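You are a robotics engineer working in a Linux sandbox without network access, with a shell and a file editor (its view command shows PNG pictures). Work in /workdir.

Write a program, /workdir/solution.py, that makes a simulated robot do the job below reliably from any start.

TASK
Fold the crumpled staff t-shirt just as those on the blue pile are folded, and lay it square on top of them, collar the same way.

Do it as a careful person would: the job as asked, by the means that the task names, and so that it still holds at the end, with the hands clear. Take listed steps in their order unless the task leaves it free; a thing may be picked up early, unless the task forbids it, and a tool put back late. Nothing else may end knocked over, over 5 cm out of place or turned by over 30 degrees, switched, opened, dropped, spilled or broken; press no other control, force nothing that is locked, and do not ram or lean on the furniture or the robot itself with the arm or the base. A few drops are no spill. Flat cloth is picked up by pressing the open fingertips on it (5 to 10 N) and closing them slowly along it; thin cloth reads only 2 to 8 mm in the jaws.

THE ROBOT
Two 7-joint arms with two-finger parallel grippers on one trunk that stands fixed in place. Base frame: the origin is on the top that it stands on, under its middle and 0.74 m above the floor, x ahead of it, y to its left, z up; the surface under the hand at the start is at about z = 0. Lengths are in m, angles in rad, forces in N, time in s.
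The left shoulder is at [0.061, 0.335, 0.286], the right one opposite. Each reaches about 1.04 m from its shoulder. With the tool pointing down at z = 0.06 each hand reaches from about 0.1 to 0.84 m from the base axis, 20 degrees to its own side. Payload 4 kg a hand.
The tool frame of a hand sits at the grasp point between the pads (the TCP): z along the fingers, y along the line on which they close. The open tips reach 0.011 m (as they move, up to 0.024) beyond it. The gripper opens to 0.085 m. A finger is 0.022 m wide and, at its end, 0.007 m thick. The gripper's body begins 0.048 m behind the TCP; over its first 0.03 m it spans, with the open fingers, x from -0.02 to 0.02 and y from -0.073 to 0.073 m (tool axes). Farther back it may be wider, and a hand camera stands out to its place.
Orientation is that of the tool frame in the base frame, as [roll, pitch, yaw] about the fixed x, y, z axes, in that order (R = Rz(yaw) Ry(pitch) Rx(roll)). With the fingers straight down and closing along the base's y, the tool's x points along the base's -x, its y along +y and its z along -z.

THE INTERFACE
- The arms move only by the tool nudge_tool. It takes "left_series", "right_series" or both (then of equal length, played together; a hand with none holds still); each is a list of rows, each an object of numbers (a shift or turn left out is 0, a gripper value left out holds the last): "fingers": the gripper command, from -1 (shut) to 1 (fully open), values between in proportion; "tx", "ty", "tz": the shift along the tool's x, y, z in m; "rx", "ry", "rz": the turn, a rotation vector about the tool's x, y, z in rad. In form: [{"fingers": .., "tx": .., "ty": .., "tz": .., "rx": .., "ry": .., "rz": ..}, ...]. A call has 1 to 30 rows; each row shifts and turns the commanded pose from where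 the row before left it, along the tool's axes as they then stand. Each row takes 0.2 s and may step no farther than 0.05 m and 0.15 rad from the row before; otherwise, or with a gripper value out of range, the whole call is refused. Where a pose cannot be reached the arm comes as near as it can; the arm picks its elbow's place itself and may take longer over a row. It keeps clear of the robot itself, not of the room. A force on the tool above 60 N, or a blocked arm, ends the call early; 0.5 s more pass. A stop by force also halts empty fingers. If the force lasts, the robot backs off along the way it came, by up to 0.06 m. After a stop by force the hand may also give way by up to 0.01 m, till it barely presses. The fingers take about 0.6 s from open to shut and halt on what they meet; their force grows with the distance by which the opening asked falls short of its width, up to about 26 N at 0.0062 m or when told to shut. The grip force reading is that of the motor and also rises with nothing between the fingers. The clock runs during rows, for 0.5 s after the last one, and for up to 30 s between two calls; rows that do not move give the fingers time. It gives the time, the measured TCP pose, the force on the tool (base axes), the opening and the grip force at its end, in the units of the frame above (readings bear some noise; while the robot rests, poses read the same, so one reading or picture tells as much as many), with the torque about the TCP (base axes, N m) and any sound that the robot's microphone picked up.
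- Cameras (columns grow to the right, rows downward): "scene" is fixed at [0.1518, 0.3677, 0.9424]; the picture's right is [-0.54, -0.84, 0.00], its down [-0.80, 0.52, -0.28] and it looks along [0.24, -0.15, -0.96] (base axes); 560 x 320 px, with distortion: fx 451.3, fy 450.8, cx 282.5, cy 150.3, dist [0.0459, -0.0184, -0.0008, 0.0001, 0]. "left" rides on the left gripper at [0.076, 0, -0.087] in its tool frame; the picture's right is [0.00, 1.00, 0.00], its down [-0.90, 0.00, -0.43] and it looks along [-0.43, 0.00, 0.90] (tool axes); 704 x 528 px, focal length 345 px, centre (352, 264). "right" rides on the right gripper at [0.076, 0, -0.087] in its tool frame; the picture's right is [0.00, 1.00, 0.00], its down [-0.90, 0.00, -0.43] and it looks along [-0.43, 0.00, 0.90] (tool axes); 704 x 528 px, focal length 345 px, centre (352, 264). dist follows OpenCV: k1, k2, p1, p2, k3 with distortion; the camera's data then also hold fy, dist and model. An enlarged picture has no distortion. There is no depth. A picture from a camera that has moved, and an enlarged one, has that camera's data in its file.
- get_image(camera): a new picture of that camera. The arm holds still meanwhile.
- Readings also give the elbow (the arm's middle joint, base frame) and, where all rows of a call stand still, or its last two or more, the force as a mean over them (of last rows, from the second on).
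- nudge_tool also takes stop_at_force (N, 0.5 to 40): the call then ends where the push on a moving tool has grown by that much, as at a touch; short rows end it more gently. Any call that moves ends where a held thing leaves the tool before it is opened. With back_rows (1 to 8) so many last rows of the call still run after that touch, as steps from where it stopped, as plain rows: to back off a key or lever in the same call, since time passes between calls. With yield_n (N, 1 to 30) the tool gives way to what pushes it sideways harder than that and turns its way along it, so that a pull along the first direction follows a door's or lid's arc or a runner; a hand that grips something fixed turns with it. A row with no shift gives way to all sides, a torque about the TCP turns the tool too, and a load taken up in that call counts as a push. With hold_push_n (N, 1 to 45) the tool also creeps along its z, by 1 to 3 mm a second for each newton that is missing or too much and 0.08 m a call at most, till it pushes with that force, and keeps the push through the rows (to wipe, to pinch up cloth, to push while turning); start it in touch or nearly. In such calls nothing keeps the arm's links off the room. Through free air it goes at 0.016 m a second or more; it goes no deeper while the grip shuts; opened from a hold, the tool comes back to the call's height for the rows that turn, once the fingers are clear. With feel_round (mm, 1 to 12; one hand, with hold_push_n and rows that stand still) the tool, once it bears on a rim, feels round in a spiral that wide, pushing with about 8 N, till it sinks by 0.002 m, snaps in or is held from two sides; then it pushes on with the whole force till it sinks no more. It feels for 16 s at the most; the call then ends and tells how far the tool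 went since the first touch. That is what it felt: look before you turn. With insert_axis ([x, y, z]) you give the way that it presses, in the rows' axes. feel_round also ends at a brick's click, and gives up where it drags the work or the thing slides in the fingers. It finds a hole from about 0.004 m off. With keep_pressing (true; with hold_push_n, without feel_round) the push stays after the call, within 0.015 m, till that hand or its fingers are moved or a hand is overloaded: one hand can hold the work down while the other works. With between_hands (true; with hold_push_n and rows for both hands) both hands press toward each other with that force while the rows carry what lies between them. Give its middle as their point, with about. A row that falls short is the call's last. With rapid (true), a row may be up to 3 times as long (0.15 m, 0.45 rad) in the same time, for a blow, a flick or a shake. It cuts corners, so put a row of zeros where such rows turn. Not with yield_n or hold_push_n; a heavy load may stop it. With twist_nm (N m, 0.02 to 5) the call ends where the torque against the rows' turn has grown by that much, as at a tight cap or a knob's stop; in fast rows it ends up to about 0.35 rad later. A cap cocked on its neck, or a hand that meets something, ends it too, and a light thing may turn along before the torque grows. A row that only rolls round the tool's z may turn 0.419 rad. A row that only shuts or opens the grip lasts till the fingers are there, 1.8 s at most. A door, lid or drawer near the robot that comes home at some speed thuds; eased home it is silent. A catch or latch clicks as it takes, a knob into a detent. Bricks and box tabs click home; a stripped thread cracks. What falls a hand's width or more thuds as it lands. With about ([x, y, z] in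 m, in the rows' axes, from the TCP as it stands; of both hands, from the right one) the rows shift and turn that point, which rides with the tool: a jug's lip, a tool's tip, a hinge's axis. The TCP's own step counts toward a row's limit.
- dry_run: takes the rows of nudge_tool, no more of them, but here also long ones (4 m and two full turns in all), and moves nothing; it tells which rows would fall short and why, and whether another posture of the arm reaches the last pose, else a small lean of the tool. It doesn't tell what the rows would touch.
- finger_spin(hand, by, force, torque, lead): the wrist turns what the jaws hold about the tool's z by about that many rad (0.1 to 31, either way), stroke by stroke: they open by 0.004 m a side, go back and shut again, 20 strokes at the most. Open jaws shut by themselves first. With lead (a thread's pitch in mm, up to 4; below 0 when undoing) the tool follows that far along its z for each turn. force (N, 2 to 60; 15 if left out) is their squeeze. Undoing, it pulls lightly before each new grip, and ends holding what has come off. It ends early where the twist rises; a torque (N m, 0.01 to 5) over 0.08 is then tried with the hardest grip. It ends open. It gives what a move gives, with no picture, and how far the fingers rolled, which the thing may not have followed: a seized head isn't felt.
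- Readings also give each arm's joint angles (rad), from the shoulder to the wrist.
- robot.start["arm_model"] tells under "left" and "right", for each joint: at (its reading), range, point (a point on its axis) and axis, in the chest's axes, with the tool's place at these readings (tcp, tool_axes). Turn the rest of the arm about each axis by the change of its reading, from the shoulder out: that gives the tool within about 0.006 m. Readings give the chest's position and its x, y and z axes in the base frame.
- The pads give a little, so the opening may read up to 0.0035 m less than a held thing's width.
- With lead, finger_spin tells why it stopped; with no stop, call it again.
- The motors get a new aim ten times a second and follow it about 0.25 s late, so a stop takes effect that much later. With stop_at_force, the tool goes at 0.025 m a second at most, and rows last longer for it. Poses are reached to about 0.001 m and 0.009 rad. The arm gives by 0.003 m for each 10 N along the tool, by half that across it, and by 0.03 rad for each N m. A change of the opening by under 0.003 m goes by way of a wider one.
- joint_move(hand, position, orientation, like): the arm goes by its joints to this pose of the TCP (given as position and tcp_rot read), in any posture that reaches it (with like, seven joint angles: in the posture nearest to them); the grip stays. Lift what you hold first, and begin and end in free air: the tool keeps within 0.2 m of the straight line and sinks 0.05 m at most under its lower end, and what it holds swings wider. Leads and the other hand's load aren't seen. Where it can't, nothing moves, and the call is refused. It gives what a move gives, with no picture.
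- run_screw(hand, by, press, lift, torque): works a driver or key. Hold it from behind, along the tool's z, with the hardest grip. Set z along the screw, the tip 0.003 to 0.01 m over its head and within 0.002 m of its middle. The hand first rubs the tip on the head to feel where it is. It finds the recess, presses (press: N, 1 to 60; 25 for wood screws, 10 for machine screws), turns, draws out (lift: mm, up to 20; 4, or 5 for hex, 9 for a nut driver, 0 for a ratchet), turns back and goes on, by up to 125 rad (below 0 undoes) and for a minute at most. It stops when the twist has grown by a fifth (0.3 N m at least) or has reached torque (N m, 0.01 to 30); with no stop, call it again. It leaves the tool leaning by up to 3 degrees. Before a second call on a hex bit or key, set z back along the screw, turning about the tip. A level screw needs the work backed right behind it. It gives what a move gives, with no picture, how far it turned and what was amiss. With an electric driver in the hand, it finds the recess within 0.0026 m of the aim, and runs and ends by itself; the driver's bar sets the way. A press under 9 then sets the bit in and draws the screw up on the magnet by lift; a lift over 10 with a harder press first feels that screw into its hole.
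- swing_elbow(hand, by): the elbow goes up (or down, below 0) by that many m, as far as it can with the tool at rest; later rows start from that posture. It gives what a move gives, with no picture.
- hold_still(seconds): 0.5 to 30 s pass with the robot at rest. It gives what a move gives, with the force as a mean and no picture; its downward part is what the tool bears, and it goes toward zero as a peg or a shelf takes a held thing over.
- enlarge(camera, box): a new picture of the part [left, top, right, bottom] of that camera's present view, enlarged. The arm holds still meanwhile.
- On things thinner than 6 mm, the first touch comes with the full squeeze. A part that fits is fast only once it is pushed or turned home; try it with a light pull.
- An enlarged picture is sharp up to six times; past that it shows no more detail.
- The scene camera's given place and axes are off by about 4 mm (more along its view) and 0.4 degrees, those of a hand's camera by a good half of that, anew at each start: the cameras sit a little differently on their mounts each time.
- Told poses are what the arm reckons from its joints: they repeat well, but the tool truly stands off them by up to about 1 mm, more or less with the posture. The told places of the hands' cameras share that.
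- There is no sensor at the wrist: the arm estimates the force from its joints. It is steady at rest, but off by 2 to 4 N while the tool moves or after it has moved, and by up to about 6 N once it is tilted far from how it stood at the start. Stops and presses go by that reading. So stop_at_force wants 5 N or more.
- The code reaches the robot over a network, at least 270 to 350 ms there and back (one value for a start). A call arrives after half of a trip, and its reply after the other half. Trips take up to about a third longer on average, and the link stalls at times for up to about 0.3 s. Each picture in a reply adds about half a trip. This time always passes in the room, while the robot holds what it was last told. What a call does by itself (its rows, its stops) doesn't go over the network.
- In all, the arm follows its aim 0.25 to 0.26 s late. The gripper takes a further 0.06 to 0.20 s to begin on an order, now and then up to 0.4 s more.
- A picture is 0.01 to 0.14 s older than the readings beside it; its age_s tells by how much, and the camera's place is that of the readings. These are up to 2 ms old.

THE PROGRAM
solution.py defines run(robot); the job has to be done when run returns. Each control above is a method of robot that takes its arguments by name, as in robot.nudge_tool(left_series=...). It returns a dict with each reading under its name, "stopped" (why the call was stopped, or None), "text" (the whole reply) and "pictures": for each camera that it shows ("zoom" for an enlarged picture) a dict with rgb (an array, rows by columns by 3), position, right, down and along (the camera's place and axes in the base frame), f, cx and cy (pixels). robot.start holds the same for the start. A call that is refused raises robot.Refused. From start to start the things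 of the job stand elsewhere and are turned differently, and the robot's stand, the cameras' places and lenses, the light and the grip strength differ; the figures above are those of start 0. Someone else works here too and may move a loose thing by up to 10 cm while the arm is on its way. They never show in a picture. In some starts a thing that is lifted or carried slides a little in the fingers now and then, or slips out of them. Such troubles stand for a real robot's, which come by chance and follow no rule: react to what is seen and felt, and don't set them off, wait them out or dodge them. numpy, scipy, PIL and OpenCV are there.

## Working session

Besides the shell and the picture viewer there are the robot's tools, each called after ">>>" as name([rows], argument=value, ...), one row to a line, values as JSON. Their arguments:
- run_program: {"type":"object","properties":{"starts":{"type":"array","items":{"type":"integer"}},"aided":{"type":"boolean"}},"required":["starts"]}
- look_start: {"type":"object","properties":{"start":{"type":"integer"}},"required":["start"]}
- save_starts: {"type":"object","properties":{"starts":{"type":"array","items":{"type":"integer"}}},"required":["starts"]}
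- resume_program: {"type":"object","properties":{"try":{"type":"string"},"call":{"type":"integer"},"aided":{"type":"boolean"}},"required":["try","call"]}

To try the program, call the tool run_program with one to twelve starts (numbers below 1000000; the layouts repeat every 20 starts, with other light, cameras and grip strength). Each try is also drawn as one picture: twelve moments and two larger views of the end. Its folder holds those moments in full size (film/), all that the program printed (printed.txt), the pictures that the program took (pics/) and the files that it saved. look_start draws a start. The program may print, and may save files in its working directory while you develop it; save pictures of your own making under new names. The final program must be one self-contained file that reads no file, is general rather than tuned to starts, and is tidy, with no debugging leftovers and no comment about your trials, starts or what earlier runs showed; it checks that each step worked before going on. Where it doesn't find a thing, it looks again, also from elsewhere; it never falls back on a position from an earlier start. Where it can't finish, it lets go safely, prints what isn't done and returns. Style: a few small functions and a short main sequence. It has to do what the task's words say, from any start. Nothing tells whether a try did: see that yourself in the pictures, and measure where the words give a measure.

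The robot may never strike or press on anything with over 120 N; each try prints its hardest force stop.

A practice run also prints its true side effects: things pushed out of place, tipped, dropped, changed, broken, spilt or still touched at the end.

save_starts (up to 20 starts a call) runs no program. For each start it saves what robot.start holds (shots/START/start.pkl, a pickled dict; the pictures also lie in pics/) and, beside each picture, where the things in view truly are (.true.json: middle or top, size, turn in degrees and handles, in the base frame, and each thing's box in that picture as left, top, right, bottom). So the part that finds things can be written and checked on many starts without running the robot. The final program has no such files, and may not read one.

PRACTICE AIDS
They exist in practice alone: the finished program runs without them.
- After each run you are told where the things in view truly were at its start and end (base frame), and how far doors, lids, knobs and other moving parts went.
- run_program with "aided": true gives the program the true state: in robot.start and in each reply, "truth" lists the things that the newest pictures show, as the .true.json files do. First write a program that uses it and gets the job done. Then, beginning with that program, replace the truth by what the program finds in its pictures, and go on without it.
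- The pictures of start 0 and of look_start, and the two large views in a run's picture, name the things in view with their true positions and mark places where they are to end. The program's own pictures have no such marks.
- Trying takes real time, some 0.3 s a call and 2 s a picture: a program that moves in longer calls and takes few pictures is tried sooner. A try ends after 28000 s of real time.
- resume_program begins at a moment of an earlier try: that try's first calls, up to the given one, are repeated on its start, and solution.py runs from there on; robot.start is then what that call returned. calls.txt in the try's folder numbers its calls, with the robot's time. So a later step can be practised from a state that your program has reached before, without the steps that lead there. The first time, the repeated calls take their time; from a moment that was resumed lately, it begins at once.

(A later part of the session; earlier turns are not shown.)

```bash
cd /workdir/dev && ls; cat mk.sh; cat devtail.py; cat rep.sh; cat mkvars.py; cat vars.py | head -30; ls /workdir; ls /workdir/* | head -80
```

```text
all_left.png
all_right.png
all_scene.png
common.py
devtail.py
e1.py
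e2.py
e3.py
e4.py
e5.py
final.py
kin.py
ld.py
lib.py
m.py
mk.sh
mkvars.py
mock.py
mock2.py
o.png
o1.png
o2.png
old
rep.sh
rt.py
s12.py
s345.py
sh.py
t.py
t2.py
t4.py
t5.py
tp.py
tv.py
vars.py
vis.py
viz.py
cd /workdir/dev; cat final.py devtail.py vars.py > ../solution.py


# ---- development only ----
import pickle, time, sys
T0 = time.time(); LOG = open('log.txt', 'w')
np.set_printoptions(precision=4, suppress=True, legacy='1.25')
def log(*a): print(*[round(float(x), 4) if isinstance(x, (float, np.floating)) else x for x in a], file=LOG, flush=True)
def callers():
    f, out = sys._getframe(2), []
    while f: out.append(f.f_code.co_name); f = f.f_back
    return out
_note, _picture, _run, COUNT = Arms.note, Arms.picture, run, {}
def note(s, r, hands):
    _note(s, r, hands); c = [n for n in callers() if n not in ('play', 'move', 'carry', 'persist', 'run', '<dictcomp>')][:2]
    log(f"  [{'/'.join(c)}] real {time.time() - T0:.0f} t {r['t']}", *[f"| {h[0]} {r[h + '_position']} F {r[h + '_force']} o {r[h + '_opening']} q {np.round(r[h + '_joint angles'], 1).tolist()}" for h in hands], r.get('stopped') or '')
def picture(s, hand='left'):
    c = callers(); r = s.robot.get_image(camera=hand); pic = r['pictures'][hand]
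    step = next((n for n in c if n in TAGS), 'again'); tag = ('h' if 'pinch' in c else 'v') + TAGS.get(step, 'p')
    COUNT[tag] = COUNT.get(tag, -1) + 1; tag += 'abcdefghijklmnop'[COUNT[tag]] if COUNT[tag] else ''
    pickle.dump(dict(pic=pic, truth=r.get('truth')), open(f'p_{tag}_{hand}.pkl', 'wb')); log('  pic', tag)
    for t in r.get('truth') or []:
        if 'neck' in t: log('    truth', {k: t[k] for k in ('own_corners', 'neck', 'top_z', 'lies_open')})
    return pic
TAGS = dict(survey_pile='s', bring_round='0', turn_over='1', fold_sides='2', fold_onto_pile='3', square_up='4')
Arms.note, Arms.picture = note, picture
def run(robot):
    key = min(STARTS, key=lambda k: np.linalg.norm(np.array(STARTS[k]) - np.r_[robot.start['left_position'], robot.start['right_position']]))
    V = VARS[list(STARTS).index(key) % len(VARS)]; log(V); K.update(V)
    try: _run(robot)
    except SystemExit: pass
for d in $(ls -d ../runs/$1_start* | sort -V); do echo == $d $(head -1 $d/log.txt) T: $(grep '^   T' $d/log.txt | awk '{printf "%.1f ", $2-$3}'); grep -E '^(strip|top|SETB|tips)' $d/log.txt | sed 's/array//g' | cut -c1-200; done
import pickle,sys
S={}
for s in map(int,sys.argv[1].split(',')):
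    st=pickle.load(open(f'/workdir/shots/{s}/start.pkl','rb')); S[s]=list(st['left_position'])+list(st['right_position'])
open('vars.py','w').write(f'STARTS = {S}\nVARS = {sys.argv[2]}\n')
STARTS = {42: [0.4187, 0.4658, 0.3408, 0.3701, 0.0699, 0.3615], 43: [0.4726, 0.5852, 0.2679, 0.4523, 0.0842, 0.2667], 44: [0.4354, 0.6058, 0.3242, 0.3703, 0.0657, 0.2319], 45: [0.4113, 0.4368, 0.3554, 0.3757, 0.0192, 0.3535], 46: [0.4263, 0.5115, 0.2532, 0.3729, 0.0498, 0.2318], 49: [0.3818, 0.4973, 0.3143, 0.375, 0.0311, 0.3197], 51: [0.4267, 0.5526, 0.3261, 0.3757, 0.0213, 0.3427], 53: [0.4247, 0.5166, 0.3099, 0.3726, 0.051, 0.2319], 33: [0.4067, 0.5054, 0.2799, 0.3765, 0.0083, 0.3246], 37: [0.4641, 0.5114, 0.3504, 0.3729, 0.0538, 0.2851], 38: [0.4248, 0.4608, 0.3577, 0.3761, 0.0045, 0.3568], 48: [0.4878, 0.5632, 0.2857, 0.3758, 0.0163, 0.2645]}
VARS = [dict(),dict(ul=0.14),dict(dl=0.008,dr2=0.012),dict(gap=0.055),dict(ul=0.14),dict(dl=0.008,dr2=0.012),dict(),dict(ul=0.14,gap=0.055),dict(dl=0.008,dr2=0.012),dict(),dict(ul=0.14),dict()]
dev
pics
runs
shots
solution.py
start0
/workdir/solution.py

/workdir/dev:
all_left.png
all_right.png
all_scene.png
common.py
devtail.py
e1.py
e2.py
e3.py
e4.py
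e5.py
final.py
kin.py
ld.py
lib.py
m.py
mk.sh
mkvars.py
mock.py
mock2.py
o.png
o1.png
o2.png
old
rep.sh
rt.py
s12.py
s345.py
sh.py
t.py
t2.py
t4.py
t5.py
tp.py
tv.py
vars.py
vis.py
viz.py

/workdir/pics:

/workdir/runs:
002_start1
003_start0
004_start0
006_start0
006_start20
006_start40
007_start0
007_start100
007_start120
007_start140
007_start160
007_start180
007_start20
007_start200
007_start220
007_start40
007_start60
007_start80
008_start0
008_start1
008_start100
008_start180
008_start2
008_start60
009_start100
010_start100
011_start1
011_start10
011_start11
011_start12
011_start2
011_start3
011_start4
011_start5
011_start6
011_start7
```

```bash
cd /workdir/dev && sed -n 350,410p final.py; cat t4.py; cat ld.py; cat viz.py; cat sh.py
```

```text
    log('moved', len(cloth[0]), np.mean(cloth[0] != cloth[1]))
    return len(cloth[0]) > 500 and np.mean(cloth[0] != cloth[1]) > 0.35


def pinch(arms, floor=0.0, **grips):
    """Pinches up the cloth at each hand's (point, pose, way further in); an empty hand tries further in."""
    for further in (0, 0.008, 0.016):
        down = {hand: at_height(point + further * onward, floor + touch_height(pose) - 0.002) - 0.006 * pose[:, 2]
                for hand, (point, pose, onward) in grips.items()}
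        arms.move(**{hand: [(down[hand] + [0, 0, 0.1 if not further else 0.03], grips[hand][1], 0)] for hand in grips})
        hand = next(iter(grips))
        if not further and has_moved(arms.seen, arms.picture(hand), grips[hand][0], floor + 0.01):
            raise Setback('the shirt has moved')
        arms.move(**{hand: [(down[hand], grips[hand][1], 0)] for hand in grips})
        for series in [[(0, 0, 0, -1 / 3), (-2 / 3, -1)], [(0, 0, 0), (-1,)], [(0, 0, 0, -0.5), (-1,)]][K['close']]:
            arms.play({hand: [arms.off(hand, 0, fingers) for fingers in series] for hand in grips}, hold_push_n=7)
        grips = {hand: grips[hand] for hand in grips if not arms.holds(hand)}
        if not grips:
            return
    raise Setback('the fingers caught no cloth')


def let_go(arms):
    """Lowers whatever the hands hold, opens them and lifts them clear."""
    arms.note(arms.robot.hold_still(seconds=0.5), BOTH)
    holding = [hand for hand in BOTH if arms.holds(hand)]
    if holding:
        arms.move(**{hand: [arms.off(hand, [0, 0, min(0, 0.11 - arms.place[hand][2])])] for hand in holding})
    arms.move(**{hand: [arms.off(hand, 0, -0.4), arms.off(hand, 0, -0.4), arms.off(hand, [0, 0, max(0, 0.2 - arms.place[hand][2])])] for hand in BOTH})


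# The pile

def views_over(centre):
    return [(at_height(centre + [0, -0.057], 0.39), tool(90, 12)), (at_height(centre + [0.1, -0.057], 0.39), tool(90, 12))]


def middle_of_ink(picture, points, z):
    ink = ink_map(picture, points, z)
    if ink.sum() < 50:
        raise Setback('no printed shirt is in view')
    return np.tensordot(ink, points, 2) / ink.sum()


def spot_pile(picture):
    """Roughly where the pile is: it is the blue thing that shows the most print."""
    found = outlines(picture, 0.04)
    if len(found) < 2:
        raise Setback('the pile is not in view')
    boxes = [(outline.min(0) + outline.max(0)) / 2 for outline in found]
    return max(boxes, key=lambda centre: ink_map(picture, square(centre, 0, 0.1), 0.04).sum())


def measure_pile(picture, other, centre):
    """Height, edges and print of the pile, from two pictures taken over it."""
    points = square(centre, 0, 0.14)
    low, high = (middle_of_ink(picture, points, z) - middle_of_ink(other, points, z) for z in (0.02, 0.06))
    top = 0.02 + 0.04 * (low @ (low - high)) / ((low - high) @ (low - high))
    outline = min(outlines(picture, top), key=lambda line: distance(line.mean(0), centre))
    middle, size, heading = cv2.minAreaRect(outline.astype(np.float32))
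    heading += 90 * (size[1] > size[0])
from viz import *
import glob,sys,re
run=sys.argv[1]; tags=sys.argv[2].split(','); rows=[]
res=float(sys.argv[4]) if len(sys.argv)>4 else 0.002
for d in sorted(glob.glob(f'/workdir/runs/{run}_start*'),key=lambda d:int(re.findall(r'start(\d+)',d)[0])):
  s=re.findall(r'start(\d+)',d)[0]
  if len(sys.argv)>3 and sys.argv[3]!='all' and s not in sys.argv[3].split(','): continue
  if not glob.glob(f'{d}/p_{tags[0].rstrip("*")}_*.pkl'): continue
  ims=[]; H=int(0.47/res)
  for t in tags:
    pile=t[1]=='4'; z,xr,yr=(.05,(-.04,0.43),(.58,.98)) if pile else (.01,(0.19,0.66),(-.05,.72))
    f=sorted(glob.glob(f'{d}/p_{t}_*.pkl'),key=lambda n:n.split('/p_')[1].split('_')[0])
    if f:
      im=ortho(load(f[-1]),z=z,xr=xr,yr=yr,res=res,grid=not pile); b=im[...,0][im[...,0]>im[...,2]*1.5]; im=np.clip(im*(170/np.median(b)),0,255).astype(np.uint8); t=f[-1].split('/p_')[1].split('_')[0]
      if pile: cv2.rectangle(im,(int((yr[1]-.943)/res),int((xr[1]-.372)/res)),(int((yr[1]-.659)/res),int((xr[1]-.012)/res)),(0,255,255),1)
    else: im=np.zeros((H,int((yr[1]-yr[0])/res),3),np.uint8)
    im=cv2.copyMakeBorder(im,0,max(0,H-im.shape[0]),0,0,0)[:H]; cv2.putText(im,s+' '+t,(25,30),0,.5,(255,0,255),2); ims.append(im)
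  rows.append(np.hstack(ims))
cv2.imwrite('o.png',sheet(rows,int(sys.argv[5]) if len(sys.argv)>5 else 1,1))
import os, re, glob, sys
from viz import load, ortho, sheet
_cwd=os.getcwd(); os.makedirs('/tmp/mock',exist_ok=True); os.chdir('/tmp/mock')
exec(open('/workdir/solution.py').read()); os.chdir(_cwd)
def pics(run,tag):
    fs=glob.glob(f'/workdir/runs/{run}_start*/p_{tag}_*.pkl'); fs.sort(key=lambda d:int(re.findall(r'start(\d+)',d)[0]))
    return [(run+'-'+re.findall(r'start(\d+)',f)[0],load(f),os.path.dirname(f)) for f in fs]
import numpy as np, cv2, pickle, json, sys
def load(path):
    if path.endswith('.pkl'):
        d = pickle.load(open(path, 'rb')); return d['pic']
    p = json.load(open(path[:-4] + '.json'))
    p = {k: (np.array(v) if isinstance(v, list) else v) for k, v in p.items()}
    p['rgb'] = cv2.imread(path)[..., ::-1].copy()
    return p
def project(pic, P):
    d = np.asarray(P, float) - pic['position']
    z = d @ pic['along']; x = d @ pic['right'] / z; y = d @ pic['down'] / z
    if 'dist' in pic:
        k1, k2, p1, p2, k3 = pic['dist']; r = x * x + y * y; s = 1 + k1 * r + k2 * r * r + k3 * r ** 3
        x, y = x * s + 2 * p1 * x * y + p2 * (r + 2 * x * x), y * s + p1 * (r + 2 * y * y) + 2 * p2 * x * y
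    u = pic['f'] * x + pic['cx']; v = pic.get('fy', pic['f']) * y + pic['cy']
    return np.stack([np.where(z > 0, u, -1), np.where(z > 0, v, -1)], -1)
def ortho(pic, z=0.0, xr=(-0.1, 0.7), yr=(-0.5, 1.1), res=0.001, grid=True):
    xs = np.arange(xr[1], xr[0], -res); ys = np.arange(yr[1], yr[0], -res)
    X, Y = np.meshgrid(xs, ys, indexing='ij')
    uv = project(pic, np.stack([X, Y, np.full_like(X, z)], -1)).astype(np.float32)
    im = cv2.remap(pic['rgb'], uv[..., 0] - .5, uv[..., 1] - .5, cv2.INTER_CUBIC)[..., ::-1].copy()
    if grid: draw_grid(im, xr, yr, res)
    return im
def draw_grid(im, xr, yr, res):
    ov = im.copy()
    for x in np.arange(np.ceil(xr[0] * 10), xr[1] * 10 + .01) / 10:
        r = int(round((xr[1] - x) / res)); cv2.line(ov, (0, r), (im.shape[1], r), (0, 255, 255), 1); cv2.putText(im, f'{x:.1f}', (2, r - 2), 0, .45, (0, 0, 255), 1); cv2.putText(ov, f'{x:.1f}', (2, r - 2), 0, .45, (0, 0, 255), 1)
    for y in np.arange(np.ceil(yr[0] * 10), yr[1] * 10 + .01) / 10:
        c = int(round((yr[1] - y) / res)); cv2.line(ov, (c, 0), (c, im.shape[0]), (0, 255, 255), 1); cv2.putText(im, f'{y:.1f}', (c + 2, 12), 0, .45, (0, 0, 255), 1); cv2.putText(ov, f'{y:.1f}', (c + 2, 12), 0, .45, (0, 0, 255), 1)
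    cv2.addWeighted(ov, .3, im, .7, 0, im)
def sheet(ims, cols, scale=1.0):
    ims = [cv2.resize(m, None, fx=scale, fy=scale, interpolation=cv2.INTER_AREA) for m in ims]
    h = max(m.shape[0] for m in ims); w = max(m.shape[1] for m in ims)
    ims = [cv2.copyMakeBorder(m, 0, h - m.shape[0], 0, w - m.shape[1], cv2.BORDER_CONSTANT) for m in ims]
    while len(ims) % cols: ims.append(np.zeros_like(ims[0]))
    return np.vstack([np.hstack(ims[i:i + cols]) for i in range(0, len(ims), cols)])
"""sh.py RUN TAG[,TAG] [starts] : ortho views of saved pictures"""
from viz import *
import glob, os, re
run, tags = sys.argv[1], sys.argv[2].split(',')
dirs = sorted(glob.glob(f'/workdir/runs/{run}_*'), key=lambda d: int(re.findall(r'start(\d+)', d)[0]))
if len(sys.argv) > 3 and sys.argv[3] != 'all': dirs = [d for d in dirs if re.findall(r'start(\d+)', d)[0] in sys.argv[3].split(',')]
res = float(os.environ.get('RES', 0.002)); cols = int(os.environ.get('COLS', 4)); ims = []
for d in dirs:
    for t in tags:
        f = glob.glob(f'{d}/p_{t}_*.pkl')
        if not f: continue
        p = load(f[0])
        im = p['rgb'][..., ::-1].copy() if os.environ.get('RAW') else ortho(p, z=float(os.environ.get('Z', 0.005)), xr=eval(os.environ.get('XR', '(0.08,0.68)')), yr=eval(os.environ.get('YR', '(-0.1,0.8)')), res=res)
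        cv2.putText(im, d.split('start')[-1] + ' ' + t, (30, 32), 0, .6, (255, 0, 255), 2); ims.append(im)
cv2.imwrite('o.png', sheet(ims, cols, float(os.environ.get('SC', 1))))
```

```bash
cd /workdir/dev && sh rep.sh 020; ls ../runs/020_start38 ../runs/020_start38/film; sed -n '/^strip/,$p' ../runs/020_start38/log.txt | cut -c1-220
```

```text
== ../runs/020_start33 {'dl': 0.008, 'dr2': 0.012} T: -2.4 -3.0 0.8 1.0
tips [0.3766 0.0529] [(([0.3928, 0.0571]), 66.5244425540314)]
strip 0.3694 0.308 0.5829 (([0.4337, 0.2354]), -95.0, 0.96825695)
top [ 0.011  -0.1451  0.013   0.0173  5.4025] over 0.0013 0.0173 0.0171 0.013 [ 0.006 -0.014] (0.0, 0.9511571)
top [ 0.0042 -0.1415  0.0143  0.0259  0.9423] over 0.0017 0.0115 0.0259 0.0129 [-0.002 -0.016] (-7.5, 0.9621544)
== ../runs/020_start37 {} T: 2.2 3.4 4.5 7.3
tips [0.3845 0.0529] [(([0.3864, 0.0581]), 71.08049344038933)]
strip 0.3638 0.3135 0.5781 (([0.4383, 0.2318]), -93.5, 0.97206855)
top [ 0.0039 -0.1373  0.0011  0.0092  5.1107] over 0.0092 0.0078 0.0075 0.013 [0.    0.002] (3.0, 0.9421996)
top [ 0.023  -0.1332  0.0029  0.01    0.6594] over 0.0093 0.0063 0.01 0.0122 [-0.004  0.   ] (0.0, 0.9686031)
top [ 0.011  -0.134   0.0163  0.0217  0.2822] over 0.0098 -0.0049 0.0217 0.0119 [-0.018 -0.002] (-11.0, 0.9478607)
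top [ 0.017  -0.1333  0.0053  0.0118  0.9435] over 0.0088 -0.0051 0.0118 0.0129 [-0.006  0.014] (-9.5, 0.94613934)
== ../runs/020_start38 {'ul': 0.14} T: 2.2 2.9 2.6 5.2
tips [0.3821 0.0435] [(([0.3902, 0.0333]), 66.87866303602726)]
strip 0.3599 0.3105 0.5703 (([0.44  , 0.2279]), -95.0, 0.9723011)
top [ 0.0069 -0.1323  0.0002  0.0131  3.1074] over 0.0066 0.0131 0.0054 0.0156 [0.004 0.014] (0.0, 0.9411905)
top [-0.0138 -0.1343  0.0361  0.0386  5.6073] over 0.0386 -0.0028 0.0382 -0.0026 [-0.034 -0.018] (0.0, 0.91360146)
top [-0.0347 -0.139   0.0271  0.0421  2.2071] over 0.0421 -0.0035 0.0294 -0.002 [-0.028  0.006] (-11.5, 0.9032015)
top [-0.0388 -0.1492  0.0233  0.0459  5.6916] over 0.0459 -0.0037 0.0291 -0.0023 [-0.016  0.036] (-9.5, 0.86617756)
== ../runs/020_start42 {} T: -0.3 -0.3 0.6 2.0
tips [0.3843 0.0529] [(([0.3851, 0.0555]), 73.49770338925518)]
strip 0.3505 0.3154 0.5845 (([0.4368, 0.2245]), -94.0, 0.97181803)
top [ 0.0043 -0.1406 -0.0005  0.0119  3.336 ] over 0.0119 0.0108 0.0028 0.0184 [-0.002  0.   ] (2.0, 0.95135874)
top [ 0.0005 -0.1378  0.0006  0.0134  0.0307] over 0.0134 0.0042 0.0067 0.0175 [-0.008 -0.002] (-3.0, 0.9639319)
== ../runs/020_start43 {'ul': 0.14} T: 2.1 4.0 5.5 8.7
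tips [0.3783 0.0461] [(([0.3786, 0.0385]), 76.37701322042372)]
strip 0.3617 0.3147 0.5952 (([0.4325, 0.2257]), -90.0, 0.96463066)
top [ 0.018  -0.1582  0.007   0.017   5.9068] over 0.0084 0.017 0.0153 0.0095 [ 0.012 -0.014] (10.5, 0.91913533)
top [ 0.01   -0.1542  0.0123  0.0171  0.4697] over 0.0096 0.0093 0.0171 0.0081 [ 0.002 -0.018] (0.0, 0.96362233)
== ../runs/020_start44 {'dl': 0.008, 'dr2': 0.012} T: 1.9 1.2 2.7
tips [0.3804 0.0534] [(([0.3896, 0.0634]), 68.65328079279416)]
SETBACK fold sides: stopped in row 1 (right hand): the held thing left the tool; the commanded pose is now the measured one
SETBACK fold sides: the shirt is not in view
SETBACK fold sides: the shirt is not in view
== ../runs/020_start45 {'gap': 0.055} T: 2.1 3.4 4.8 5.8
tips [0.3802 0.0533] [(([0.3659, 0.0478]), 74.05686672850216)]
strip 0.3625 0.3082 0.5771 (([0.4351, 0.2305]), -94.0, 0.96785694)
top [-0.0057 -0.1575  0.0344  0.0362  2.8035] over 0.0074 -0.0021 0.0362 -0.0006 [-0.014 -0.026] (-2.0, 0.9404841)
top [-0.0001 -0.1524  0.0249  0.0274  3.0802] over 0.0065 -0.0033 0.0274 -0.0004 [-0.002  0.002] (-3.0, 0.9595617)
top [ 0.0052 -0.1509  0.0163  0.0206  3.623 ] over 0.0038 -0.0027 0.0206 -0.0002 [0.008 0.028] (-4.5, 0.90477735)
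top [ 0.0062 -0.1495  0.0161  0.0206  2.2327] over 0.0036 -0.0034 0.0206 0.0053 [0.01  0.038] (-5.0, 0.863806)
== ../runs/020_start46 {'ul': 0.14} T: -0.9 0.0 4.2 3.8
tips [0.3788 0.0473] [(([0.3898, 0.0546]), 67.76446457162903)]
strip 0.3689 0.3159 0.5853 (([0.4308, 0.2409]), -94.5, 0.9733168)
top [-0.0011 -0.1447  0.0257  0.0361  5.7797] over 0.0096 0.0076 0.0361 0.0112 [-0.014 -0.024] (0.0, 0.93404853)
top [ 0.0019 -0.14    0.0145  0.0183  4.6074] over 0.0068 -0.0052 0.0183 0.0114 [-0.002 -0.006] (-5.0, 0.9533283)
top [ 0.0001 -0.1411  0.0173  0.0225  1.6882] over 0.0075 -0.0043 0.0225 0.0126 [-0.012 -0.014] (-7.5, 0.93905634)
top [ 0.026  -0.1402  0.0115  0.0172  4.792 ] over 0.0068 -0.0052 0.0172 0.0134 [-0.002  0.004] (-6.0, 0.9362143)
== ../runs/020_start48 {} T: 3.8 4.4 5.3 6.4
tips [0.3822 0.0515] [(([0.3772, 0.0536]), 67.01485998976533)]
strip 0.3496 0.3095 0.579 (([0.4405, 0.2016]), -88.0, 0.9613711)
top [ 0.018  -0.1327 -0.0093  0.0204  2.3291] over 0.0131 0.0204 -0.0031 0.0211 [0.022 0.02 ] (7.0, 0.9427867)
top [ 0.0059 -0.1313 -0.0093  0.0138  0.3015] over 0.0138 0.0132 -0.0025 0.0208 [0.016 0.016] (0.0, 0.9671765)
== ../runs/020_start49 {'dl': 0.008, 'dr2': 0.012} T: 5.7
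tips [0.3848 0.0522] [(([0.388 , 0.0616]), 70.24808491027721)]
strip 0.3641 0.3204 0.5938 (([0.433 , 0.2261]), -92.5, 0.97316825)
top [ 0.011  -0.1606  0.0337  0.0448  4.271 ] over -0.0017 0.0113 0.0448 -0.0018 [ 0.008 -0.032] (6.5, 0.92093503)
top [-0.0072 -0.1569  0.0309  0.0324  1.1626] over 0.0134 -0.0066 0.0324 0.009 [ 0.012 -0.002] (-5.5, 0.9515073)
top [-0.0144 -0.1664  0.0352  0.0432  4.0108] over 0.0228 -0.0056 0.0432 0.0131 [0.022 0.028] (-7.5, 0.9056075)
top [-0.0021 -0.1713  0.0185  0.0474  5.6411] over 0.0049 -0.0061 0.0474 0.0159 [0.028 0.06 ] (0.0, 0.8834934)
== ../runs/020_start51 {} T:
tips [0.3821 0.0496] []
strip 0.3341 0.3136 0.583 (([0.452 , 0.2001]), -90.0, 0.9712723)
top [ 0.018  -0.145  -0.0077  0.0194  4.02  ] over 0.0089 0.0194 0.0024 0.0188 [0.006 0.024] (6.0, 0.9499561)
top [ 0.014  -0.1437  0.0002  0.01    0.3491] over 0.01 0.0091 0.0012 0.0177 [0.   0.02] (0.0, 0.9636407)
== ../runs/020_start53 {'ul': 0.14, 'gap': 0.055} T: 1.7 4.6 3.8 8.0
tips [0.3797 0.0454] [(([0.3916, 0.056 ]), 70.2925149147351)]
strip 0.3715 0.3145 0.5863 (([0.4275, 0.2615]), -96.0, 0.96769303)
top [ 0.0057 -0.1653  0.0445  0.0575  3.2624] over -0.0028 0.0151 0.0575 -0.0013 [-0.032 -0.072] (2.5, 0.8698134)
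top [-0.009  -0.1763  0.0476  0.0539  3.4079] over 0.0167 -0.0055 0.0539 -0.001 [-0.028 -0.05 ] (-14.5, 0.8950532)
top [-0.0176 -0.1488  0.0423  0.0485  4.4579] over 0.0356 -0.0046 0.0485 -0.0009 [-0.034  0.   ] (155.0, 0.77345914)
top [-0.0292 -0.1448  0.0318  0.0387  2.6204] over 0.0354 -0.0046 0.0387 0.0129 [-0.042  0.044] (143.0, 0.63607806)
../runs/020_start38:
calls.txt
film
film.png
log.txt
p_h0_left.pkl
p_h1_left.pkl
p_h2_left.pkl
p_h3_left.pkl
p_h4_left.pkl
p_h4b_left.pkl
p_h4c_left.pkl
p_v0_left.pkl
p_v1_left.pkl
p_v2_left.pkl
p_v3_left.pkl
p_v4_left.pkl
p_v4b_left.pkl
p_v4c_left.pkl
p_v4d_left.pkl
p_vp_left.pkl
p_vs_left.pkl
p_vsb_left.pkl
p_vsc_left.pkl
pics
printed.txt
solution.py

../runs/020_start38/film:
00_0s.png
01_23s.png
02_37s.png
03_59s.png
04_77s.png
05_106s.png
06_120s.png
07_143s.png
08_162s.png
09_194s.png
10_219s.png
11_247s.png
strip 0.3599 0.3105 0.5703 (array([0.44  , 0.2279]), -95.0, 0.9723011)
  [repose/fold_onto_pile] real 1517 t 145.3 | r [0.4601, -0.0794, 0.3] F [-1.0, -0.2, -0.8] o 0.0256 q [0.7, 0.4, 0.2, 1.4, -0.1, 1.4, 0.1] 
  [repose/fold_onto_pile] real 1520 t 147.9 | l [0.4804, 0.4006, 0.3498] F [-1.4, -1.6, 0.7] o 0.0852 q [-0.2, 0.2, -0.0, 1.6, -0.0, 1.3, 0.2] 
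  [pinch/fold_onto_pile] real 1524 t 151.0 | l [0.5434, 0.3595, 0.1361] F [-1.2, -0.8, 2.3] o 0.0428 q [-0.1, 0.4, -0.0, 2.0, -0.0, 0.3, 0.1] | r [0.334, 0.3597, 0.1373] F [0.1, -0.8, 1.1] o 0.0424 q [1.3, 1.2, 0.2, 0.4,
  pic h3
moved 3676 0.1695
  [pinch/fold_onto_pile] real 1535 t 153.3 | l [0.5435, 0.36, 0.0368] F [-0.4, 1.5, 0.4] o 0.0428 q [-0.1, 0.7, -0.0, 2.1, -0.0, 0.0, 0.1] | r [0.3353, 0.3596, 0.0351] F [-0.5, -0.3, -0.7] o 0.0424 q [1.3, 1.2, 0.2, 0.6,
  [pinch/fold_onto_pile] real 1591 t 155.8 | l [0.547, 0.3599, 0.0295] F [-2.1, 0.3, 6.4] o 0.0271 q [-0.1, 0.7, -0.1, 2.1, -0.0, 0.0, 0.1] | r [0.3386, 0.361, 0.0282] F [0.1, -2.4, 7.0] o 0.0264 q [1.3, 1.2, 0.2, 0.6, -
  [pinch/fold_onto_pile] real 1861 t 162.4 | l [0.5478, 0.3599, 0.0302] F [-0.7, -1.0, 7.2] o 0.0079 q [-0.1, 0.7, -0.1, 2.1, -0.0, 0.0, 0.1] | r [0.3401, 0.362, 0.0285] F [0.9, -1.6, 7.0] o 0.0048 q [1.3, 1.2, 0.2, 0.6,
  [fold_onto_pile/<module>] real 1980 t 166.8 | l [0.5454, 0.1096, 0.2202] F [-1.6, -0.5, 0.9] o 0.0067 q [0.4, 0.4, -0.0, 1.8, -0.1, 0.6, -0.4] | r [0.3346, 0.1095, 0.2191] F [-0.1, -0.4, -0.8] o 0.0043 q [1.0, 0.4, 0.1
  [fold_onto_pile/<module>] real 2103 t 171.4 | l [0.5471, 0.5487, 0.0855] F [-0.2, 0.3, 1.8] o 0.0067 q [-0.7, 0.6, -0.2, 1.9, -0.3, 0.3, 0.8] | r [0.3369, 0.5496, 0.0855] F [-0.1, -1.1, 0.9] o 0.0043 q [1.3, 1.3, 0.0, 
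  [fold_onto_pile/<module>] real 2283 t 175.5 | l [0.3808, 0.6922, 0.0854] F [0.2, -3.1, 1.6] o 0.0065 q [-0.7, 0.6, 0.2, 1.9, -0.3, 0.4, 0.4] | r [0.2252, 0.5512, 0.0854] F [-1.1, -2.1, 2.3] o 0.0032 q [1.2, 1.2, -0.3, 
  [fold_onto_pile/<module>] real 2435 t 179.2 | r [0.4009, 0.2938, 0.2358] F [-0.1, -0.9, 1.1] o 0.0852 q [0.9, 0.7, -0.2, 1.1, 0.1, 0.9, -0.2] 
  [fold_onto_pile/<module>] real 2521 t 182.2 | r [0.4609, -0.0803, 0.3004] F [0.1, 0.0, -0.2] o 0.0852 q [0.5, 0.4, -0.1, 1.4, 0.0, 1.4, 0.0] 
  [fold_onto_pile/<module>] real 2645 t 185.2 | l [0.2216, 0.8427, 0.0905] F [0.8, -1.0, 2.3] o 0.0065 q [-1.2, 0.6, 0.2, 2.0, -0.5, 0.2, 0.5] 
  [fold_onto_pile/<module>] real 2768 t 188.1 | l [0.033, 0.9081, 0.0923] F [2.7, -1.1, 0.6] o 0.0065 q [-1.6, 0.7, -0.1, 2.2, -0.4, -0.6, 0.5] 
  [fold_onto_pile/<module>] real 2819 t 191.3 | l [0.103, 0.7973, 0.2102] F [-1.8, -0.2, 0.2] o 0.0852 q [-0.9, 0.4, 0.7, 1.9, -0.4, 0.8, 0.2] 
  [look/square_up] real 2822 t 193.6 | l [0.19, 0.7403, 0.3903] F [-1.0, -1.2, 0.6] o 0.0852 q [-0.6, 0.1, 0.8, 1.5, -0.1, 1.3, -0.2] 
  pic v4
edge -0.0918 0.0069 [] [] 0.0079
top [ 0.0069 -0.1323  0.0002  0.0131  3.1074] over 0.0066 0.0131 0.0054 0.0156 [0.004 0.014] (0.0, 0.9411905)
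  [pinch/draw_along] real 2831 t 196.8 | l [0.0502, 0.6894, 0.1724] F [-2.3, -2.1, 0.7] o 0.042 q [-0.8, 0.3, 0.8, 2.2, 0.0, 0.6, -0.0] 
  pic h4
moved 3638 0.0495
  [pinch/draw_along] real 2856 t 199.0 | l [0.0497, 0.6914, 0.0737] F [-0.9, -0.8, 3.5] o 0.042 q [-1.0, 0.5, 0.6, 2.3, -0.2, 0.3, 0.1] 
  [pinch/draw_along] real 2989 t 201.5 | l [0.0481, 0.692, 0.0698] F [-3.6, -3.8, 6.5] o 0.0271 q [-1.0, 0.5, 0.5, 2.3, -0.2, 0.2, 0.1] 
  [pinch/draw_along] real 3311 t 208.1 | l [0.0488, 0.6914, 0.0716] F [-3.2, -3.3, 7.4] o 0.0048 q [-1.0, 0.5, 0.6, 2.3, -0.2, 0.2, 0.1] 
  [draw_along/square_up] real 3344 t 209.8 | l [0.0396, 0.6923, 0.0817] F [-0.3, -1.2, 0.0] o 0.0043 q [-1.0, 0.5, 0.6, 2.3, -0.2, 0.3, 0.1] 
  [draw_along/square_up] real 3362 t 211.7 | l [0.0449, 0.6867, 0.1308] F [-0.5, -1.1, 0.3] o 0.0256 q [-0.9, 0.3, 0.7, 2.3, -0.1, 0.4, 0.1] 
  [look/square_up] real 3368 t 214.1 | l [0.1909, 0.74, 0.3898] F [-1.7, -0.6, 1.1] o 0.0852 q [-0.6, 0.2, 0.8, 1.5, -0.1, 1.3, -0.2] 
  pic v4b
edge -0.0918 -0.0138 [] [] 0.0104
top [-0.0138 -0.1343  0.0361  0.0386  5.6073] over 0.0386 -0.0028 0.0382 -0.0026 [-0.034 -0.018] (0.0, 0.91360146)
  [pinch/draw_along] real 3373 t 217.2 | l [0.2218, 0.8514, 0.1729] F [0.3, -0.2, 1.7] o 0.0428 q [-0.4, 0.7, 0.9, 1.8, -0.1, 0.6, -0.9] 
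  pic h4b
moved 3461 0.1479
  [pinch/draw_along] real 3381 t 219.4 | l [0.2218, 0.8525, 0.0741] F [-0.3, -1.8, 2.8] o 0.0428 q [-0.5, 0.8, 0.8, 1.9, -0.2, 0.3, -0.9] 
  [pinch/draw_along] real 3426 t 221.9 | l [0.2196, 0.8527, 0.0732] F [-2.9, -4.2, 8.0] o 0.0268 q [-0.5, 0.8, 0.8, 1.9, -0.2, 0.3, -0.9] 
  [pinch/draw_along] real 3457 t 223.9 | l [0.2192, 0.8522, 0.073] F [-4.7, -3.0, 8.0] o 0.0029 q [-0.5, 0.9, 0.8, 1.9, -0.2, 0.3, -0.9] 
  [draw_along/square_up] real 3483 t 226.0 | l [0.2215, 0.8855, 0.0826] F [-0.2, -0.8, 0.9] o 0.0029 q [-0.6, 0.9, 0.8, 1.8, -0.2, 0.4, -0.9] 
  [draw_along/square_up] real 3498 t 227.7 | l [0.2294, 0.8716, 0.1284] F [-0.5, -1.8, -0.6] o 0.026 q [-0.5, 0.8, 0.8, 1.8, -0.1, 0.5, -0.9] 
  [look/square_up] real 3500 t 230.2 | l [0.1897, 0.7396, 0.391] F [-1.3, -1.4, 2.2] o 0.0852 q [-0.6, 0.1, 0.8, 1.5, -0.0, 1.3, -0.2] 
  pic v4c
edge -0.0918 -0.0347 [] [] 0.0076
top [-0.0347 -0.139   0.0271  0.0421  2.2071] over 0.0421 -0.0035 0.0294 -0.002 [-0.028  0.006] (-11.5, 0.9032015)
  [pinch/draw_along] real 3505 t 233.3 | l [0.1998, 0.8606, 0.171] F [0.2, 0.3, 2.3] o 0.0428 q [-0.5, 0.7, 0.9, 1.8, -0.1, 0.5, -0.9] 
  pic h4c
moved 3393 0.1845
  [pinch/draw_along] real 3515 t 235.6 | l [0.2009, 0.8603, 0.0742] F [-2.1, -1.2, 4.3] o 0.0428 q [-0.6, 0.8, 0.7, 1.9, -0.2, 0.3, -0.9] 
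  [pinch/draw_along] real 3539 t 237.7 | l [0.1983, 0.861, 0.0729] F [-4.3, -2.7, 7.1] o 0.0276 q [-0.6, 0.8, 0.7, 1.9, -0.2, 0.3, -0.9] 
  [pinch/draw_along] real 3573 t 239.7 | l [0.1979, 0.8615, 0.0721] F [-3.8, -2.6, 8.9] o 0.0032 q [-0.6, 0.8, 0.7, 1.9, -0.2, 0.3, -0.9] 
  [draw_along/square_up] real 3602 t 241.6 | l [0.2002, 0.8843, 0.0819] F [-1.1, -2.0, 1.7] o 0.0032 q [-0.6, 0.8, 0.7, 1.8, -0.2, 0.3, -0.9] 
  [draw_along/square_up] real 3616 t 243.3 | l [0.2074, 0.8708, 0.1278] F [-0.2, -0.1, 0.1] o 0.0252 q [-0.5, 0.8, 0.8, 1.8, -0.1, 0.4, -0.9] 
  [look/square_up] real 3618 t 246.5 | l [0.1906, 0.7401, 0.3891] F [-1.6, -0.7, 1.4] o 0.0852 q [-0.6, 0.1, 0.7, 1.5, -0.0, 1.3, -0.2] 
  pic v4d
edge -0.0918 -0.0388 [] [] 0.0098
top [-0.0388 -0.1492  0.0233  0.0459  5.6916] over 0.0459 -0.0037 0.0291 -0.0023 [-0.016  0.036] (-9.5, 0.86617756)
```

```bash
cd /workdir/dev && python3 t4.py 020 'v4,h4,v4b' 38,42,51 0.0012 1; cat ../runs/020_start38/printed.txt | tail -30; tail -5 ../runs/020_start38/calls.txt
```

```text
90 239.7 s nudge_tool
91 241.6 s nudge_tool
92 243.3 s nudge_tool
93 246.5 s nudge_tool
94 246.8 s get_image
```

View /workdir/dev/o.png

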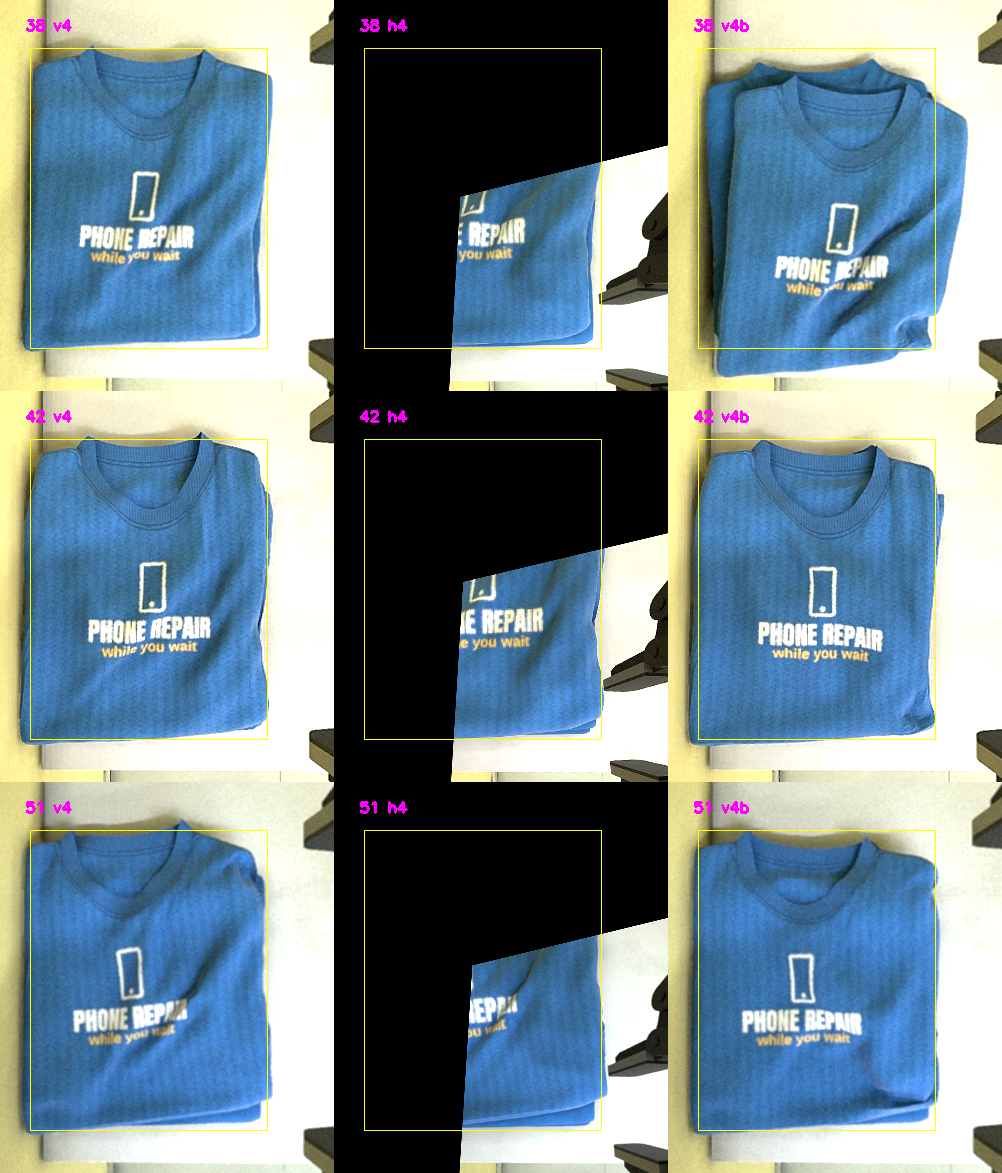

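```bash
cd /workdir/dev && python3 t4.py 020 'v3,v4' 46,49,43,48,33,37 0.0016 2; grep -l 'has moved' ../runs/*/log.txt; for s in 46 49 43 48 33 37 42 51 38; do echo $s; sed -n '/^strip/,/pic v4/p' ../runs/020_start$s/log.txt | grep -o -E 'real [0-9]+|l \[[^]]*\] F \[[^]]*\] o [0-9.]+' | paste - - | sed -n '5,14p' | awk '{printf "%s | ", $NF}'; echo; done
```

```text
46
1653 | 1760 | 1877 | 1945 | 2025 | 2261 | 2404 | 2454 | 2456 | 0.0852 | 
49
1740 | 1859 | 1968 | 2042 | 2152 | 2405 | 2536 | 2584 | 2587 | 0.0847 | 
43
1886 | 1983 | 2114 | 2285 | 2432 | 2632 | 2775 | 2830 | 2833 | 0.0851 | 
48
1497 | 1591 | 1734 | 1854 | 1947 | 2168 | 2358 | 2404 | 2406 | 0.0853 | 
33
1607 | 1713 | 1837 | 1924 | 1984 | 2143 | 2278 | 2337 | 2340 | 0.0848 | 
37
1690 | 1834 | 1963 | 2031 | 2161 | 2427 | 2549 | 2599 | 2603 | 0.0853 | 
42
1753 | 1875 | 1976 | 2055 | 2180 | 2408 | 2525 | 2574 | 2577 | 0.0853 | 
51
1741 | 1872 | 1963 | 2035 | 2161 | 2397 | 2497 | 2549 | 2551 | 0.0851 | 
38
1861 | 1980 | 2103 | 2283 | 2435 | 2645 | 2768 | 2819 | 2822 | 0.0852 | 
```

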